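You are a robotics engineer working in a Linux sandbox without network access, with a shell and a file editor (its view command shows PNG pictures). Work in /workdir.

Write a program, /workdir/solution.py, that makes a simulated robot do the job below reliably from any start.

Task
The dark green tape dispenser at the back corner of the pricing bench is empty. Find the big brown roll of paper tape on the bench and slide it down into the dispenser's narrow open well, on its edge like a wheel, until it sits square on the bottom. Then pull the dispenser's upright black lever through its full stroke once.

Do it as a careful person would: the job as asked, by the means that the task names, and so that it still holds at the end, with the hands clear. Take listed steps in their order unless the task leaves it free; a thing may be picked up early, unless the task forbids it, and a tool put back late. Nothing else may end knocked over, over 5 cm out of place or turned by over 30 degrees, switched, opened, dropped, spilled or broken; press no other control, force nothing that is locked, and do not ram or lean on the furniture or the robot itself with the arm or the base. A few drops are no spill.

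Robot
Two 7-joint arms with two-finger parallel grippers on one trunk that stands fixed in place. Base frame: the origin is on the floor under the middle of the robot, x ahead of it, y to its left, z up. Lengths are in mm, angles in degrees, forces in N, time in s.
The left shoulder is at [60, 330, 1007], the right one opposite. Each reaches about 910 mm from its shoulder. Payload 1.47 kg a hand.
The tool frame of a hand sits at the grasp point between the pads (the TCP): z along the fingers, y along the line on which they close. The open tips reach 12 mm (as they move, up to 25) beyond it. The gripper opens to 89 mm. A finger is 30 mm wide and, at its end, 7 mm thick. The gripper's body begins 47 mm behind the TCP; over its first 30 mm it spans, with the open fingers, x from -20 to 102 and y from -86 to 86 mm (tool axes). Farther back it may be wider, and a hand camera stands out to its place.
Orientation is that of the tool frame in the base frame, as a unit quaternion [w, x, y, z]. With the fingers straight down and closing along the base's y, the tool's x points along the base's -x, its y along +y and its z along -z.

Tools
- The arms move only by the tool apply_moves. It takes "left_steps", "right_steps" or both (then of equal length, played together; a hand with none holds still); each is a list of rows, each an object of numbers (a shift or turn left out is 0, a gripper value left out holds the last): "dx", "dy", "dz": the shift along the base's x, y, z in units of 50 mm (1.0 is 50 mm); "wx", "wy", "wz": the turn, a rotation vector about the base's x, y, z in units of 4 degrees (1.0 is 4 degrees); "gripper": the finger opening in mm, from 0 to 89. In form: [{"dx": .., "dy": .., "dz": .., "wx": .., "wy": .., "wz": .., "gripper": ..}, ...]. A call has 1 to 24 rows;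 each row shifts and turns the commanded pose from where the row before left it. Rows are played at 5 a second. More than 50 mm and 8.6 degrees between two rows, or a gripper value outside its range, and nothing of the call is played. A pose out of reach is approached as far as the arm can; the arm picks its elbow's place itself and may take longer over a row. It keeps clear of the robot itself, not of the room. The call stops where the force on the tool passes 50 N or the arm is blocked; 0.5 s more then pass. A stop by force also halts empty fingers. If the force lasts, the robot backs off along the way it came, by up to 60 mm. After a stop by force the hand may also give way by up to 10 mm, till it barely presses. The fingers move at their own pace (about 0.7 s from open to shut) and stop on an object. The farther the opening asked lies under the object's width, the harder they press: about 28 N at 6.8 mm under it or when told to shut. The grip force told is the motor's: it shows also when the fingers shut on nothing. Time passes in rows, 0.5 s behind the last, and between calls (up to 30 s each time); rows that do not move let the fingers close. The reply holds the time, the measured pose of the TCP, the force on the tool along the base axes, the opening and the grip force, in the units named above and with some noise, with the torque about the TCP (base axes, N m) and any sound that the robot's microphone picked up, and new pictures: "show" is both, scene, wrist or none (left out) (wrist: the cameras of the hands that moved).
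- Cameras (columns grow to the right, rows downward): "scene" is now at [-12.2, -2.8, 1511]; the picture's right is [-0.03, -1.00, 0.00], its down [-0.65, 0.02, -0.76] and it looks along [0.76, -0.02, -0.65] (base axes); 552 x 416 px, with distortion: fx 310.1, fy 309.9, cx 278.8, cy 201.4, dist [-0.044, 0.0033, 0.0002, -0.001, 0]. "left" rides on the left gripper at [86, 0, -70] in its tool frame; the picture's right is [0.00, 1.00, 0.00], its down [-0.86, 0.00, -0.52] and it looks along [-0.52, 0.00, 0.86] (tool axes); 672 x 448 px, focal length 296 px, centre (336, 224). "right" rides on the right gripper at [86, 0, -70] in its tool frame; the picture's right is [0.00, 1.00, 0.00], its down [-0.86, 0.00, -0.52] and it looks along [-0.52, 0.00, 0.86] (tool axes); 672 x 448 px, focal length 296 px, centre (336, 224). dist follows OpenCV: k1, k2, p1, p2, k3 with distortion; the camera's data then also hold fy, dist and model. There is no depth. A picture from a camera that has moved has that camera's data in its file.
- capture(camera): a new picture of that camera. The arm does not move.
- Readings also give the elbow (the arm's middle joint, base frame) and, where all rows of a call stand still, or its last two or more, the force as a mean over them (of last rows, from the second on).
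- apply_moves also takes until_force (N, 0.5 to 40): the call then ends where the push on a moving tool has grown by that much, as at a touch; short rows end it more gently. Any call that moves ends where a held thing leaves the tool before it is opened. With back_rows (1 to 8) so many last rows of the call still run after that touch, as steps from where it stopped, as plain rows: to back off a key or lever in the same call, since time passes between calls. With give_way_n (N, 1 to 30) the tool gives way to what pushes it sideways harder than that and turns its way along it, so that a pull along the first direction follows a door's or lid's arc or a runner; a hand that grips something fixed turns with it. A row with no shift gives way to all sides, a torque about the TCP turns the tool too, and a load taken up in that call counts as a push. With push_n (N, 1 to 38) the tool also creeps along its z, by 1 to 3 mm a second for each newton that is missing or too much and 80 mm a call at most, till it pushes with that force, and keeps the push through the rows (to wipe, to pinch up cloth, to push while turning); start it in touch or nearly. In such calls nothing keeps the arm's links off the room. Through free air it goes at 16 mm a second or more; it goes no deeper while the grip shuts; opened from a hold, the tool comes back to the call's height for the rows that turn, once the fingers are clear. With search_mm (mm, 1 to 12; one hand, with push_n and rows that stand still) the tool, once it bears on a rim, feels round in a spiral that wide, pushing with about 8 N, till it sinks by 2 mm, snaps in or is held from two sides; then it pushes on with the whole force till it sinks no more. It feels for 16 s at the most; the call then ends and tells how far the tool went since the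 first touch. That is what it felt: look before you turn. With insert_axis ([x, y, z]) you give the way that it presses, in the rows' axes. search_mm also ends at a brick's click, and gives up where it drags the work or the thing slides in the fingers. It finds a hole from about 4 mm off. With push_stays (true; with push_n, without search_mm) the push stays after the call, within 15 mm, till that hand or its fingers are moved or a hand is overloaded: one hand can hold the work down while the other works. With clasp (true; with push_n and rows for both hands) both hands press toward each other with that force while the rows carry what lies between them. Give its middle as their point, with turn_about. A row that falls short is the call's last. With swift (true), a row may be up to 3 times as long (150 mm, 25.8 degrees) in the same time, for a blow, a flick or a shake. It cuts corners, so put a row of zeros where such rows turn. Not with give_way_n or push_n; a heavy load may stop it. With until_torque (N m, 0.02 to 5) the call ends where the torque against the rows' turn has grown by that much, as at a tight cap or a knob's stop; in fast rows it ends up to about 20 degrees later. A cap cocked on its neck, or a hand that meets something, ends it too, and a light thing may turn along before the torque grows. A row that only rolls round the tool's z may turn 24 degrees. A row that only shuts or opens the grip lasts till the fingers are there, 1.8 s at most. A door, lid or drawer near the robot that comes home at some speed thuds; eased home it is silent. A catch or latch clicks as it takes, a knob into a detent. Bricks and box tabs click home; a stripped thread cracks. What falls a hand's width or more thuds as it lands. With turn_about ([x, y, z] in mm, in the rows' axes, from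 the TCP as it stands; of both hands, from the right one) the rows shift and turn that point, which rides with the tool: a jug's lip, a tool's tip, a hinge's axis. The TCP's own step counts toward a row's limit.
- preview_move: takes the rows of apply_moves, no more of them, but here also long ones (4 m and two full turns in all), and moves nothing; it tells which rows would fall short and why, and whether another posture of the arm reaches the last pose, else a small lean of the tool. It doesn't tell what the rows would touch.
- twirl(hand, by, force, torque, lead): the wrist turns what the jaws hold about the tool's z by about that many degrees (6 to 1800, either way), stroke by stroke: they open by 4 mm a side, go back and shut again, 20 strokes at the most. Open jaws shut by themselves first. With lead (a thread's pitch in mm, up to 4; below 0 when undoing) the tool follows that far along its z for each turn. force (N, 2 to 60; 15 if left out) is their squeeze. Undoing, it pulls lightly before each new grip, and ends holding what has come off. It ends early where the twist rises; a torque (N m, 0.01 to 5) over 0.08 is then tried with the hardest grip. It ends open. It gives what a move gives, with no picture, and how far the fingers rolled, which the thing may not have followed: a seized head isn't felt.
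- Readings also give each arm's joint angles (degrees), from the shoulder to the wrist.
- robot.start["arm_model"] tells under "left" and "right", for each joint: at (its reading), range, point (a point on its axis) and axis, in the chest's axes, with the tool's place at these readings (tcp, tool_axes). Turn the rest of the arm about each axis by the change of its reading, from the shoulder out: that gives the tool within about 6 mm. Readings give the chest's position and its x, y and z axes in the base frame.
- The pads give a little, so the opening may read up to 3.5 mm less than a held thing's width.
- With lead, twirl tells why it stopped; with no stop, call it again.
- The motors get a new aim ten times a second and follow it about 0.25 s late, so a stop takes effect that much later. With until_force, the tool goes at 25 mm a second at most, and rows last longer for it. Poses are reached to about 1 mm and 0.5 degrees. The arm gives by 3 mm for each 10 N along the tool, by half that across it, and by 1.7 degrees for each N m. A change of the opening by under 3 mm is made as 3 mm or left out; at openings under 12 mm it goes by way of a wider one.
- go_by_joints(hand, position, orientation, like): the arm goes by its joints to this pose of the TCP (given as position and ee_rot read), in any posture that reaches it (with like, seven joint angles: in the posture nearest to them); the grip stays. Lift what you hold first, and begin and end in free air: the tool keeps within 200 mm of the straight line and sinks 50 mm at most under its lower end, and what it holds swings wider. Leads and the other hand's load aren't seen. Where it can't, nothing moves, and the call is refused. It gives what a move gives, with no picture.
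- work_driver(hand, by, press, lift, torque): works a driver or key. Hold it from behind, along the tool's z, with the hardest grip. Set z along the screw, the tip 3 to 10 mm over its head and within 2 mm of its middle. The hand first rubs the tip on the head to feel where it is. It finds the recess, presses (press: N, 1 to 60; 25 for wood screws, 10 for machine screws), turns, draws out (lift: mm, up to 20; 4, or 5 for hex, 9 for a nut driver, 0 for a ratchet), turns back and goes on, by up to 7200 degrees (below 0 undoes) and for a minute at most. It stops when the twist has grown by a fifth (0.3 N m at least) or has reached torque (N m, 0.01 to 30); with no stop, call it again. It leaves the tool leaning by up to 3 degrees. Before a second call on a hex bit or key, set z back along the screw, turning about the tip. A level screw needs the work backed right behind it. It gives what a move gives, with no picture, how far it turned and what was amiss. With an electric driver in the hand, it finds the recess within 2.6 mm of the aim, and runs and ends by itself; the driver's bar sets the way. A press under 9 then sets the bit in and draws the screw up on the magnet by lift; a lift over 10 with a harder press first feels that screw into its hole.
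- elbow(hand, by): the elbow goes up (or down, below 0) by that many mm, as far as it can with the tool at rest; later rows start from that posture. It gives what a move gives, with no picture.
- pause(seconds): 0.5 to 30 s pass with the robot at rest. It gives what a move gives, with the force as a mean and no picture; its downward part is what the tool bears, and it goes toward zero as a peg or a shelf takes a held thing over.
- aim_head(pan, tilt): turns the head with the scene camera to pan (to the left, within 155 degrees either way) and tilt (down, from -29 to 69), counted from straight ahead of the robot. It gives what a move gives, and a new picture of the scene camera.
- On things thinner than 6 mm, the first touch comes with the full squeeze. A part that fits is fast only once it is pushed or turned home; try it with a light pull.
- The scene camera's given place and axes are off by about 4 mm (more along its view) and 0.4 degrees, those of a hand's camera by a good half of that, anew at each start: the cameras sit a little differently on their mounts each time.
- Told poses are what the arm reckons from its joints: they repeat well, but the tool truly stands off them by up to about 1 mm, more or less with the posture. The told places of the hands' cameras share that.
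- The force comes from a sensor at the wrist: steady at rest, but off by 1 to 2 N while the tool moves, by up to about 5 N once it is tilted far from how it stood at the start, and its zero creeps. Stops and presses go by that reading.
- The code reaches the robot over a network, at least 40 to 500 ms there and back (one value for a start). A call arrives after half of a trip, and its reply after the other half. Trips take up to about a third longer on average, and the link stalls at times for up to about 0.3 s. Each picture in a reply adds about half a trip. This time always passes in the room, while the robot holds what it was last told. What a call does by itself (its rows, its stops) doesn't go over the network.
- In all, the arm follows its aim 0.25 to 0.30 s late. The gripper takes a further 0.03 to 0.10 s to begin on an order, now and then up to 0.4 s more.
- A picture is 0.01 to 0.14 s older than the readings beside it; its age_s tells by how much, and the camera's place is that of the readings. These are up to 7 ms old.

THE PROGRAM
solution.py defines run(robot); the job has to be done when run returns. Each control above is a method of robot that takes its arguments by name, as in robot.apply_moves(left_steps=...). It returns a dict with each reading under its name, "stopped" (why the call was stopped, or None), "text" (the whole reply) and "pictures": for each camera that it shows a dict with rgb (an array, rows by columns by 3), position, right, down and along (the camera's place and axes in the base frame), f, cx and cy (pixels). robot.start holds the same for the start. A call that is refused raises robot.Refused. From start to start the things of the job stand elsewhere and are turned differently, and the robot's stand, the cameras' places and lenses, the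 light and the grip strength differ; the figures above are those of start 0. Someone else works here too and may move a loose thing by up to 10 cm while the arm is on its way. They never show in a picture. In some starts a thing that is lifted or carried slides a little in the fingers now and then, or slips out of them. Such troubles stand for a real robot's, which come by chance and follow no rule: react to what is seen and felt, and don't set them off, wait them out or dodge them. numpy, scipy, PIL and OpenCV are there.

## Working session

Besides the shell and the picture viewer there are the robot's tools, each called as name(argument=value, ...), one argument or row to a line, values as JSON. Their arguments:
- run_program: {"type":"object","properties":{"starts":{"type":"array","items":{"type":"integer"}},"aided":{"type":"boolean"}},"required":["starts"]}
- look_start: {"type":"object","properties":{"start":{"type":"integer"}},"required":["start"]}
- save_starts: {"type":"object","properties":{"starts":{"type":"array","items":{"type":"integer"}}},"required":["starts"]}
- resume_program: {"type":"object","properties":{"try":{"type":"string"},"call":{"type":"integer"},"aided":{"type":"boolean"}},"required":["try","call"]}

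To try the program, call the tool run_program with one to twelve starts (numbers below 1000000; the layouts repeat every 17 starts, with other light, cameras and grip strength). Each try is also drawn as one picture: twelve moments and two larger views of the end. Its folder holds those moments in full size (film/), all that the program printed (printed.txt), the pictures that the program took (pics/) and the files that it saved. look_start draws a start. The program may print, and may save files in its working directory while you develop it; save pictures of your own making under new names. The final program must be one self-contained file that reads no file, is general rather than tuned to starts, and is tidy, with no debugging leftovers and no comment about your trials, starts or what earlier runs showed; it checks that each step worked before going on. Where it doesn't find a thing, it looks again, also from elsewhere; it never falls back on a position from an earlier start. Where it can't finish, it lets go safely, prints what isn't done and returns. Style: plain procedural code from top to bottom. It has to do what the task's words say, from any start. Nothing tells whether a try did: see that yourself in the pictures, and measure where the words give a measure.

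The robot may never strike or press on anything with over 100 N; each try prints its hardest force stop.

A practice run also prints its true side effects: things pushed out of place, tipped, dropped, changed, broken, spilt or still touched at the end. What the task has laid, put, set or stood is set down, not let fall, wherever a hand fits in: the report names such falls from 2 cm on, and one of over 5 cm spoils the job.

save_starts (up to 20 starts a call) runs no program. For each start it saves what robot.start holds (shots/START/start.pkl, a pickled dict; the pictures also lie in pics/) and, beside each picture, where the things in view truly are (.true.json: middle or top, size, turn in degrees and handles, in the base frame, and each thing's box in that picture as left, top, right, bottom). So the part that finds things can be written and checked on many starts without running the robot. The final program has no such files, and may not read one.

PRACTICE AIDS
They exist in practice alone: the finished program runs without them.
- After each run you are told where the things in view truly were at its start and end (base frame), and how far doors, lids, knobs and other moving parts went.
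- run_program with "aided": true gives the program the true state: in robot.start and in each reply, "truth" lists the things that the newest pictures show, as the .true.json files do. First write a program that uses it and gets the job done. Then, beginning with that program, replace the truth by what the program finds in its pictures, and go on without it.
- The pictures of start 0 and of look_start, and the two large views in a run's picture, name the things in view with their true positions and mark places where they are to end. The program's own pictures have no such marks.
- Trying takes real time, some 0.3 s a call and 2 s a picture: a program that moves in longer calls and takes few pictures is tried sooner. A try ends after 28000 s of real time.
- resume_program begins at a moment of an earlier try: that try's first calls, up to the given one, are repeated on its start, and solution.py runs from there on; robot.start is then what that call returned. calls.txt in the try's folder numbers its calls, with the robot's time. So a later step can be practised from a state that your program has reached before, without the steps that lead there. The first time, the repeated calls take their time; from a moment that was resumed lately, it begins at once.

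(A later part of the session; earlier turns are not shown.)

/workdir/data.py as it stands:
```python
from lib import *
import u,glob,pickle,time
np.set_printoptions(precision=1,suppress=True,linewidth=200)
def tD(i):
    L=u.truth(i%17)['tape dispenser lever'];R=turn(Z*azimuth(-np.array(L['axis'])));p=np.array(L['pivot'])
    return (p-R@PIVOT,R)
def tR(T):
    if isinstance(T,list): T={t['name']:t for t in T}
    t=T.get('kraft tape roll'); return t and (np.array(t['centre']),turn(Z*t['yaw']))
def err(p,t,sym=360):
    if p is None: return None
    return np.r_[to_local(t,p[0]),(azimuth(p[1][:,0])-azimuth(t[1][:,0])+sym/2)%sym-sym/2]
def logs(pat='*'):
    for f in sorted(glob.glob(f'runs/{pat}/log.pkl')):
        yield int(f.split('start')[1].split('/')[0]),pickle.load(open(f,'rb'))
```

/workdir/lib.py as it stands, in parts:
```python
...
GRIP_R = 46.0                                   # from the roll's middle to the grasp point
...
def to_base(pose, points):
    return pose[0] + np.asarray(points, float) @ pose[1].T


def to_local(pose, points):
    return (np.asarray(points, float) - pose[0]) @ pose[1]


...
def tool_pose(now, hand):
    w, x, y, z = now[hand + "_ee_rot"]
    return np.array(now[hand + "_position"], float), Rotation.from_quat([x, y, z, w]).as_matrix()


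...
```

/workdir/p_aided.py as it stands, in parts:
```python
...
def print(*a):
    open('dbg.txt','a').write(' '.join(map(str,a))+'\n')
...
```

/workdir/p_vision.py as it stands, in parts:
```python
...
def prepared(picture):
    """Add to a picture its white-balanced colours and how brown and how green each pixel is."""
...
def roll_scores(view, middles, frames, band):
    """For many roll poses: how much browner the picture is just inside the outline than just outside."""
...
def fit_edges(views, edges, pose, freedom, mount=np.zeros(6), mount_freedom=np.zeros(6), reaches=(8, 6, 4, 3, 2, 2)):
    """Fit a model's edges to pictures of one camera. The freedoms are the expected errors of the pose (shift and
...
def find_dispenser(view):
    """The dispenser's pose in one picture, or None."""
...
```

View /workdir/z.png

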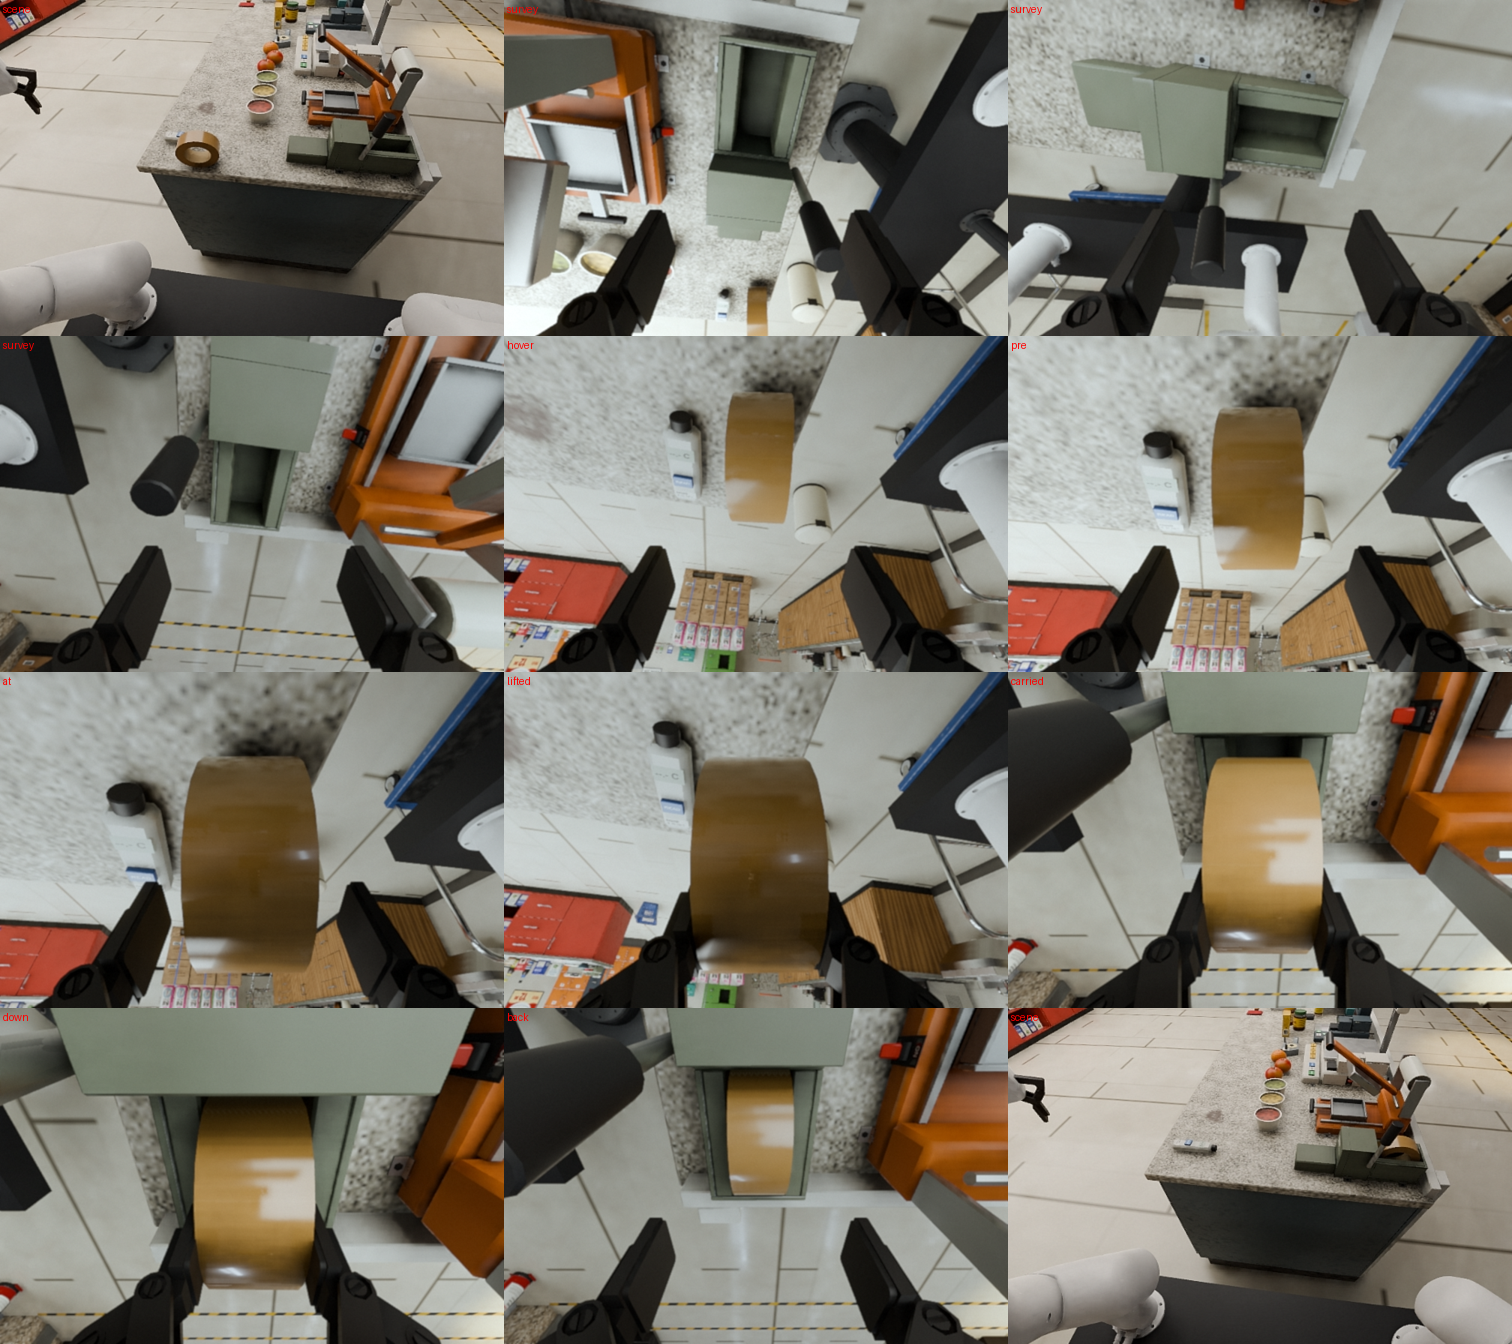

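```bash
cd /workdir && cat > t7.py <<'E'
from data import *
import sys
MF=[1.7,1.7,5,.25,.25,.25]
def held(v,T,m):
    frame=T[1][:,[1,2,0]]
    offs=np.array([[x,0,GRIP_R+z] for x in range(-36,37,3) for z in range(-15,37,3)],float)
    P=to_base(T,offs)
    s=roll_scores(v,P,np.tile(frame,(len(P),1,1)),3)
    b=offs[s.argmax()]
    out=[]
    for o in [b]+[[0,0,GRIP_R+z] for z in (0,8,16,24)]:
        r,_,q=fit_edges([v],roll_edges,(to_base(T,o),frame),[2,8,8,0,0,0],m,reaches=(12,8,6,4,3,2,2))
        out.append((q,r))
    return b,s.max(),out
for i,L in logs(sys.argv[1] if len(sys.argv)>1 else '*'):
    D=find_dispenser(prepared([l for l in L if l['tag']=='scene'][0]['pic']))
    S=[l for l in L if l['tag']=='survey'];M={'left':np.zeros(6),'right':np.zeros(6)}
    if S:
        V=[prepared(l['pic']) for l in S]
        D,m,q=fit_edges(V,dispenser_edges,D,[15,15,1,0,0,3],np.zeros(6),MF,(16,12,8,6,4,3,2,2))
        M[S[0]['cam']]=m
        print(i,'survey',S[0]['cam'],err(D,tD(i)),round(q,2),m)
    for l in L:
        if l['tag'] in('shut','lifted','carried','down') and l['now'][l['cam']+'_grip_width']>40:
            v=prepared(l['pic']);t=tR(l['truth']);T=tool_pose(l['now'],l['cam'])
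            t0=time.time();b,s,out=held(v,T,M[l['cam']])
            tr=to_local(T,t[0])
            print(' ',l['tag'],l['cam'][0],tr,b-tr,round(s,2),*[f"| {to_local(T,r[0])-tr} {q:.2f}" for q,r in out],round(time.time()-t0,1))
E
python t7.py
```

```text
1 survey left [0.8 0.2 0.2 0.2] 0.86 [ 2.2  0.5 -2.4  0.   0.  -0.1]
  shut l [-1.3 -0.2 46.8] [1.3 0.2 2.2] 0.9 | [ 0.2 -0.6 -0.5] 0.93 | [ 0.2 -0.6 -0.5] 0.93 | [-1.7  1.2  8.5] 0.50 | [ 1.7  0.8 12.2] 0.30 | [ 1.9  0.9 20.8] 0.33 0.1
  lifted l [-1.4  0.2 47. ] [ 1.4 -0.2 -1. ] 0.91 | [ 0.5 -0.6 -0.6] 0.97 | [ 0.5 -0.6 -0.6] 0.97 | [-1.5  1.3  8.8] 0.45 | [-2.3  2.1 13.1] 0.48 | [ 0.5  1.9 22. ] 0.23 0.1
  carried l [-1.4  0.1 46.9] [ 1.4 -0.1 -0.9] 0.84 | [ 1.  -0.6 -2.6] 0.80 | [ 1.  -0.6 -2.6] 0.80 | [-0.4  1.   4.3] 0.55 | [-2.4  2.7 14.4] 0.60 | [-4.6 -0.2 25.5] 0.33 0.1
  carried l [-1.4 -0.1 46.3] [ 1.4  0.1 -0.3] 0.85 | [ 0.7 -0.6 -1.7] 0.85 | [ 0.7 -0.6 -1.7] 0.85 | [-1.   1.1  6.7] 0.48 | [-2.6  2.4 14.7] 0.52 | [-4.2  0.6 22.8] 0.36 0.1
  down l [-1.1 -0.4 46.4] [-4.9  0.4  5.6] 0.51 | [-0.9  0.   0.2] 0.72 | [-0.9  0.   0.2] 0.72 | [-0.5  0.9  6.5] 0.52 | [-1.9  2.1 13.3] 0.45 | [-4.4  0.2 25.5] 0.36 0.1
  down l [-1.1 -0.5 46.4] [-1.9  0.5  2.6] 0.53 | [-1.   0.2  0.2] 0.75 | [ 0.7 -0.2 -0.6] 1.00 | [-0.6  1.2  6.5] 0.55 | [-2.1  2.5 14. ] 0.50 | [-4.4  1.5 25.4] 0.29 0.1
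0 survey right [ 0.3  0.1 -0.   0.1] 0.84 [-1.9 -0.4 -2.6  0.1 -0.   0.1]
  shut r [ 1.8 -0.7 45.4] [-1.8  0.7 -5.4] 0.74 | [-0.5  0.5 -1. ] 0.93 | [-0.5  0.5 -1. ] 0.93 | [-0.9 -0.5  3.6] 0.45 | [-4.1  0.7 20.6] 0.23 | [-4.7  1.  23.8] 0.24 0.1
  lifted r [ 0.8 -0.7 43.9] [-0.8  0.7 -0.9] 0.85 | [-0.4  0.2 -0.3] 0.72 | [-0.4  0.2 -0.3] 0.72 | [-3.6  3.1 10.2] 0.36 | [-3.7  3.2 15.3] 0.29 | [-2.2  0.8 24.9] 0.05 0.1
  carried r [-0.9  0.1 57.8] [-2.1 -0.1  0.2] 0.94 | [-0.2  0.1 -1.5] 0.98 | [  1.8  -0.5 -12.3] 0.57 | [-0.2  0.1 -1.6] 0.95 | [-0.2  0.1 -1.5] 0.98 | [-3.3  0.8 14.8] 0.38 0.1
  down r [-0.6  0.6 57.5] [-5.4 -0.6  0.5] 0.78 | [-1.9 -0.9 -0.4] 0.74 | [  0.9  -1.5 -14.4] 0.60 | [-1.9 -0.9 -0.4] 0.71 | [-0.3 -0.6 -1.1] 0.95 | [-3.4 -0.3 14.8] 0.38 0.1
11 survey right [ 0.5 -0.5 -0.3 -0. ] 0.85 [-0.5  1.2 -0.9 -0.1  0.1  0.1]
  shut l [ 1.5  0.5 45.8] [ 4.5 -0.5 -2.8] 0.87 | [ 2.5 -2.5 -3. ] 0.84 | [ 2.5 -2.5 -3. ] 0.84 | [ 1.  -0.4  5.7] 0.38 | [-0.3  0.2 13.3] 0.30 | [-1.5  1.5 20.3] 0.30 0.1
  lifted l [ 1.2 -0.2 45.3] [ 1.8  0.2 -5.3] 0.79 | [ 2.  -2.4 -3.6] 0.84 | [ 2.  -2.4 -3.5] 0.84 | [0.3 0.  6.3] 0.35 | [-1.   0.6 13.3] 0.35 | [-2.7  1.4 23.5] 0.23 0.1
  carried l [ 1.4 -1.5 45.9] [1.6 1.5 0.1] 0.92 | [ 2.2 -0.6 -3.5] 0.95 | [ 2.2 -0.6 -3.5] 0.95 | [0.5 1.4 5.5] 0.50 | [-1.1  1.9 15.5] 0.42 | [-2.9  1.5 25.5] 0.45 0.1
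  down l [ 1.2 -1.2 45.5] [ 4.8  1.2 -2.5] 0.92 | [ 2.5 -1.  -3.1] 0.97 | [ 2.5 -1.  -3.1] 0.97 | [0.9 1.  5.9] 0.50 | [-0.6  2.5 15.4] 0.40 | [-2.6  0.7 26.4] 0.42 0.1
14 survey left [-0.1 -0.3 -0.1 -0.1] 0.86 [ 2.2 -0.2 -1.   0.   0.2 -0. ]
  shut l [ 0.2 -0.  46. ] [-0.2  0.  -0. ] 0.87 | [-0.2  0.1 -0.9] 0.80 | [-0.2  0.1 -0.9] 0.80 | [-2.8 -2.6 11.5] 0.52 | [-3.3  3.1 12. ] 0.60 | [-5.3 -0.5 23.6] 0.38 0.1
  lifted l [ 0.3 -0.  45.7] [-0.3  0.   0.3] 0.85 | [ 0.5 -0.1 -0.6] 0.70 | [ 0.5 -0.1 -0.6] 0.70 | [-1.9  2.2  8.4] 0.50 | [-2.5  0.1 11.5] 0.40 | [ 0.3  0.6 20.2] 0.28 0.1
  carried l [ 0.1  0.3 45.8] [-0.1 -0.3  0.2] 0.86 | [ 0.5 -0.7 -1.3] 0.93 | [ 0.5 -0.7 -1.3] 0.93 | [-1.   1.2  7.2] 0.43 | [-2.4  2.  14.4] 0.33 | [-5.7 -0.9 30.6] 0.40 0.1
  down l [ 0.5  0.2 45.8] [-0.5 -0.2  0.2] 0.61 | [-0.6 -0.6 -0.6] 0.88 | [-0.6 -0.6 -0.6] 0.88 | [-2.4  1.7  7.9] 0.50 | [-4.   0.2 15.9] 0.40 | [-7.1 -0.4 31.1] 0.45 0.1
15 survey left [ 1.4  1.8 -0.4  0.3] 0.8 [-0.6  0.7 -2.3 -0.1  0.  -0. ]
  shut l [-0.5 -0.9 47.6] [ 3.5  0.9 -1.6] 0.92 | [ 0.6  1.3 -0.7] 0.82 | [ 0.6  1.3 -0.6] 0.80 | [-0.5  0.5  1.4] 0.65 | [-2.8 -1.6 13. ] 0.50 | [-4.9  0.6 23.6] 0.31 0.1
  lifted l [-0.3 -0.  47.4] [0.3 0.  1.6] 0.95 | [ 0.4  0.3 -0.4] 0.78 | [ 0.4  0.3 -0.4] 0.78 | [-1.8 -1.4  6.5] 0.55 | [-2.9 -2.6 12.9] 0.50 | [ 1.5  0.2 19. ] 0.23 0.1
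  carried l [-0.7 -0.9 47.4] [ 3.7  0.9 -1.4] 0.92 | [ 0.9  1.  -1.2] 0.82 | [ 0.9  1.  -1.3] 0.82 | [ 1.1  1.  -0.2] 0.93 | [-1.5 -1.  13.2] 0.45 | [-3.6  1.  23.6] 0.38 0.1
  down l [-0.7 -0.5 47.5] [-2.3  0.5  1.5] 0.64 | [-1.2  1.3  0.7] 0.68 | [-1.2  1.3  0.6] 0.68 | [-0.1 -0.4  3.3] 0.72 | [-2.8  1.2 16.8] 0.38 | [-5.2  0.7 29.3] 0.33 0.1
  shut l [  0.8 -13.7  44.9] [ 2.2 13.7 -4.9] 0.43 | [ 0.5 13.6 -4.4] 0.30 | [-0.1 12.1 -1. ] 0.45 | [-2.3 13.1 10.3] 0.33 | [-3.9 14.4 18.8] 0.21 | [-1.4 14.5 28.6] 0.23 0.1
2 survey right [-0.7 -0.1 -0.4  0. ] 0.79 [-0.6  1.4 -3.4  0.1 -0.1 -0.1]
  shut l [ 0.1 -0.4 44.7] [-0.1  0.4  4.3] 0.84 | [-0.3 -0.7  2.2] 0.90 | [-0.3 -0.7  2.2] 0.90 | [-0.3 -0.7  2.2] 0.90 | [-1.2  1.9 15.4] 0.33 | [ 0.6  2.5 23.2] 0.17 0.1
  lifted l [ 0.5 -0.2 45.3] [-0.5  0.2  3.7] 0.87 | [-0.1 -1.2  1.8] 1.00 | [-0.1 -1.2  1.8] 1.00 | [-0.7 -0.5  4.1] 0.55 | [-2.5  1.4 14. ] 0.40 | [-3.9  2.3 21.1] 0.26 0.1
  carried l [-1.1 -0.2 44.2] [-1.9  0.2 10.8] 0.65 | [-0.8 -0.2  6.7] 0.50 | [ 0.  -0.9  2.3] 0.93 | [-1.  -0.   7.7] 0.45 | [-4.5  2.  24.8] 0.38 | [ 0.9  1.5 20.9] 0.20 0.1
  down l [-1.  -0.6 43.8] [-2.   0.6 -0.8] 0.63 | [ 0.3 -0.9  2.3] 0.90 | [ 0.3 -0.9  2.3] 0.90 | [-1.1  0.6  8.9] 0.40 | [-4.3  2.3 24.9] 0.38 | [-4.3  2.3 25.1] 0.38 0.1
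  shut r [ 0.4  2.1 45.2] [-0.4 -2.1  0.8] 0.92 | [-1.1 -1.9 -0.9] 0.97 | [-1.1 -1.9 -0.9] 0.97 | [-2.7 -3.9  7. ] 0.45 | [-0.3 -2.2 18.1] 0.30 | [-1.4 -1.7 28.5] 0.28 0.1
  lifted r [ 0.8  1.3 45.3] [-0.8 -1.3  3.7] 0.89 | [-1.1 -1.4 -1. ] 1.00 | [-1.1 -1.4 -1. ] 1.00 | [-2.6  0.   6.7] 0.35 | [-0.5 -1.7 14.5] 0.23 | [-7.6 -1.1 33.2] 0.38 0.1
  carried r [-1.   0.8 44.7] [ 1.  -0.8  1.3] 0.83 | [ 0.3 -0.9 -1.2] 0.82 | [ 0.3 -0.9 -1.2] 0.82 | [-2.2  1.4 12.5] 0.50 | [ 0.8 -1.3 14.9] 0.12 | [-1.6 -1.8 27.4] 0.10 0.1
  down r [-1.4  1.3 44.4] [-4.6 -1.3  4.6] 0.66 | [ 0.7 -1.1 -0.1] 0.97 | [ 0.8 -1.1 -0.1] 0.97 | [ 0.3 -2.8 11.2] 0.48 | [-0.8 -1.4 16.9] 0.36 | [-2.9 -1.5 28.4] 0.26 0.1
3 survey left [0.9 1.1 0.4 0.1] 0.86 [-0.6 -1.4  2.6 -0.   0.1  0. ]
  shut l [ 0.9 -0.8 45.4] [ 2.1  0.8 -2.4] 0.92 | [ 0.3  0.1 -0.4] 0.90 | [ 0.3  0.1 -0.4] 0.90 | [-1.4  1.9  8.4] 0.36 | [-2.7  3.2 15.1] 0.38 | [-4.7  2.  25.5] 0.36 0.1
  lifted l [-0.3 -0.9 45.9] [ 3.3  0.9 -5.9] 0.94 | [ 0.6  0.4 -1. ] 0.68 | [ 0.6  0.4 -0.9] 0.68 | [-0.8  1.9  7.1] 0.40 | [-2.3  3.5 14.5] 0.26 | [ 1.6  0.9 20.7] 0.25 0.1
  carried l [ 0.1 -0.8 48.1] [-0.1  0.8 -2.1] 0.87 | [ 1.   0.1 -0.4] 0.95 | [ 1.   0.1 -0.4] 0.95 | [0.8 0.8 1.3] 0.47 | [-1.5  1.7 13.7] 0.48 | [-3.2  1.3 22.5] 0.29 0.1
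  down l [ 0.3 -1.2 48. ] [-3.3  1.2  1. ] 0.67 | [ 1.   0.3 -0.4] 0.90 | [ 1.5 -0.4 -3.2] 0.68 | [0.4 1.1 2.9] 0.52 | [-1.4  3.1 12.7] 0.52 | [-0.9  0.9 21.4] 0.33 0.1
4 survey right [ 0.5 -1.1  0.2 -0.3] 0.87 [-0.8 -1.  -0.5  0.2  0.   0.1]
  shut l [ 0.4 -0.3 45.6] [ 2.6  0.3 -2.6] 0.91 | [-0.4 -0.8  0.3] 0.90 | [-0.4 -0.8  0.3] 0.90 | [-1.5  0.7  6.1] 0.45 | [-3.4  2.  15.9] 0.24 | [-0.1  0.2 24.4] 0.35 0.1
  lifted l [ 0.4  0.1 50.2] [-0.4 -0.1 -1.2] 0.91 | [-0.7 -0.8  0.2] 0.88 | [-0.2 -0.9 -3.5] 0.57 | [-0.8 -0.8  0.2] 0.88 | [-2.8  1.4 10. ] 0.55 | [-4.6  0.3 19.2] 0.31 0.1
  carried l [ 0.7 -0.4 58.4] [ 2.3  0.4 -3.4] 0.95 | [-0.1 -0.5  0.2] 0.95 | [  1.2   0.2 -10.8] 0.42 | [-0.2 -0.5  0.2] 0.95 | [-0.2 -0.5  0.3] 0.95 | [-2.9  2.2 12.3] 0.50 0.1
  down l [ 0.7 -0.4 58.4] [ 2.3  0.4 -3.4] 0.92 | [-0.3 -0.8  0.1] 1.00 | [  1.4  -0.1 -12. ] 0.53 | [-0.2 -0.8  0.1] 0.95 | [-0.3 -0.8  0.1] 0.95 | [-2.9  2.1 12.3] 0.50 0.1
  shut r [-0.7 -1.1 46.3] [ 0.7  1.1 -6.3] 0.89 | [-1.1  1.1 -1.7] 1.00 | [-1.1  1.1 -1.7] 1.00 | [3.3 1.6 6.9] 0.25 | [ 1.8  0.4 17.4] 0.17 | [ 3.3  0.7 22. ] 0.33 0.1
  lifted r [ 0.1 -0.9 46.4] [-3.1  0.9 -0.4] 0.83 | [-2.1  1.4 -1.9] 0.97 | [-2.1  1.4 -1.9] 0.95 | [1.8 1.1 7. ] 0.38 | [-0.  -0.2 12. ] 0.25 | [ 0.  -0.2 23.6] 0.28 0.1
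  carried r [ 0.2 -0.2 45.7] [-0.2  0.2 -2.7] 0.82 | [-1.8 -0.3 -0.8] 1.00 | [-1.8 -0.3 -0.7] 1.00 | [0.5 1.1 9.7] 0.30 | [ 0.1  1.1 15.8] 0.10 | [ 1.8 -0.2 23.7] 0.15 0.1
  down r [-0.3 -0.3 45.5] [-11.7   0.3   0.5] 0.73 | [-8.9  1.9  2.4] 0.55 | [-1.5  0.1 -1.2] 0.68 | [5.3 0.4 7.4] 0.33 | [ 2.9 -0.8 16.6] 0.25 | [ 1.2  0.2 24.3] 0.17 0.1
7 survey right [ 0.3  0.6 -0.   0.4] 0.83 [-0.5 -1.1 -6.2  0.2  0.   0. ]
  shut l [-0.6  0.4 44.9] [-2.4 -0.4  1.1] 0.89 | [-2.4 -1.6  0.5] 0.93 | [-2.4 -1.6  0.5] 0.93 | [ 0.9 -0.9  8.6] 0.26 | [-1.   0.6 18.9] 0.24 | [ 0.7 -0.9 21.7] 0.23 0.1
  lifted l [-0.8  0.3 45. ] [-2.2 -0.3  1. ] 0.87 | [-2.7 -1.7  0.5] 0.82 | [-2.6 -1.7  0.5] 0.82 | [ 3.3 -1.1  6.7] 0.28 | [ 2.  -0.8 16.3] 0.30 | [ 2.1 -0.7 20.3] 0.40 0.1
  carried l [-0.5  0.4 44.5] [-2.5 -0.4  1.5] 0.91 | [-2.5 -2.1  1.2] 0.82 | [-2.4 -2.1  1.1] 0.85 | [-4.7  0.2 11. ] 0.36 | [-0.2  0.8 18.3] 0.29 | [ 3.9 -0.1 22.7] 0.23 0.1
  down l [-0.6  0.2 45. ] [-2.4 -0.2  1. ] 0.91 | [-2.2 -1.8  0.8] 0.85 | [-2.2 -1.8  0.8] 0.85 | [-0.2 -0.1 10.1] 0.26 | [ 2.9 -0.4 15.7] 0.12 | [ 1.6 -0.1 20.2] 0.28 0.1
  shut r [-0.9  1.5 46.6] [-2.1 -1.5  2.4] 0.93 | [ 1.1 -1.4 -1. ] 0.80 | [ 1.1 -1.4 -1. ] 0.80 | [ 0.1 -2.7  4. ] 0.57 | [-2.6 -1.8 16.9] 0.33 | [-0.3 -0.8 23.9] 0.17 0.1
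  lifted r [-0.1  1.6 46.9] [-5.9 -1.6  2.1] 0.92 | [-0.1 -1.2 -1.1] 0.82 | [-0.  -1.2 -1.1] 0.82 | [-2.5 -3.6  8.5] 0.50 | [ 1.5 -1.1 13.3] 0.25 | [ 1.9 -0.9 21.1] 0.17 0.1
  carried r [ 0.1 -0.1 45.5] [-6.1  0.1  3.5] 0.91 | [ 0.  -0.1 -0.9] 0.82 | [ 0.1 -0.1 -0.9] 0.80 | [-1.4  1.8  8.3] 0.48 | [-2.7  2.1 14.7] 0.43 | [-6.   0.1 30.2] 0.36 0.1
  down r [ 0.3 -0.3 46.2] [-9.3  0.3  5.8] 0.76 | [-0.7  0.7 -0.1] 0.78 | [ 1.   0.6 -1. ] 0.82 | [-0.7  1.8  7.2] 0.52 | [-2.   2.2 13.6] 0.48 | [-4.7  1.  27. ] 0.43 0.1
9 survey right [-0.7 -0.5 -0.3  0.1] 0.86 [-1.   0.2 -8.2  0.1 -0.1  0. ]
  shut l [ 0.7  0.6 46.2] [-0.7 -0.6 -0.2] 0.9 | [-2.8 -2.6  2.4] 0.90 | [-2.8 -2.6  2.4] 0.90 | [-4.  -1.4  8.4] 0.57 | [-5.4 -0.3 15.1] 0.48 | [-0.3  0.  21.3] 0.10 0.1
  lifted l [ 0.6  1.2 44.8] [-3.6 -1.2  4.2] 0.8 | [-3.5 -3.3  3.4] 0.97 | [-3.4 -3.4  3.3] 0.97 | [-4.7 -2.1  8.2] 0.50 | [-1.5 -1.5 13.1] 0.33 | [ 0.6 -1.2 21.5] 0.17 0.1
  carried l [ 0.6  1.1 45.8] [-0.6 -1.1  0.2] 0.86 | [-3.8 -2.8  3.3] 0.72 | [-3.8 -2.8  3.3] 0.72 | [-3.1 -3.1  3. ] 0.85 | [ 1.1 -2.  10.7] 0.47 | [-1.7 -0.3 22.8] 0.17 0.1
  down l [ 0.7  0.8 46.3] [-0.7 -0.8 -0.3] 0.85 | [-3.2 -2.8  2.6] 0.93 | [-3.2 -2.8  2.6] 0.93 | [-3.2 -2.8  2.6] 0.93 | [-5.7 -0.5 14.5] 0.55 | [ 0.1  0.6 23.1] 0.28 0.1
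  shut r [-1.2 -0.8 45.1] [-4.8  0.8  3.9] 0.84 | [-1.5  0.5  0.3] 0.95 | [-1.5  0.5  0.2] 0.95 | [2.6 0.5 8.4] 0.28 | [ 1.4  0.8 13.3] 0.25 | [ 4.4  0.1 26.9] 0.30 0.1
```

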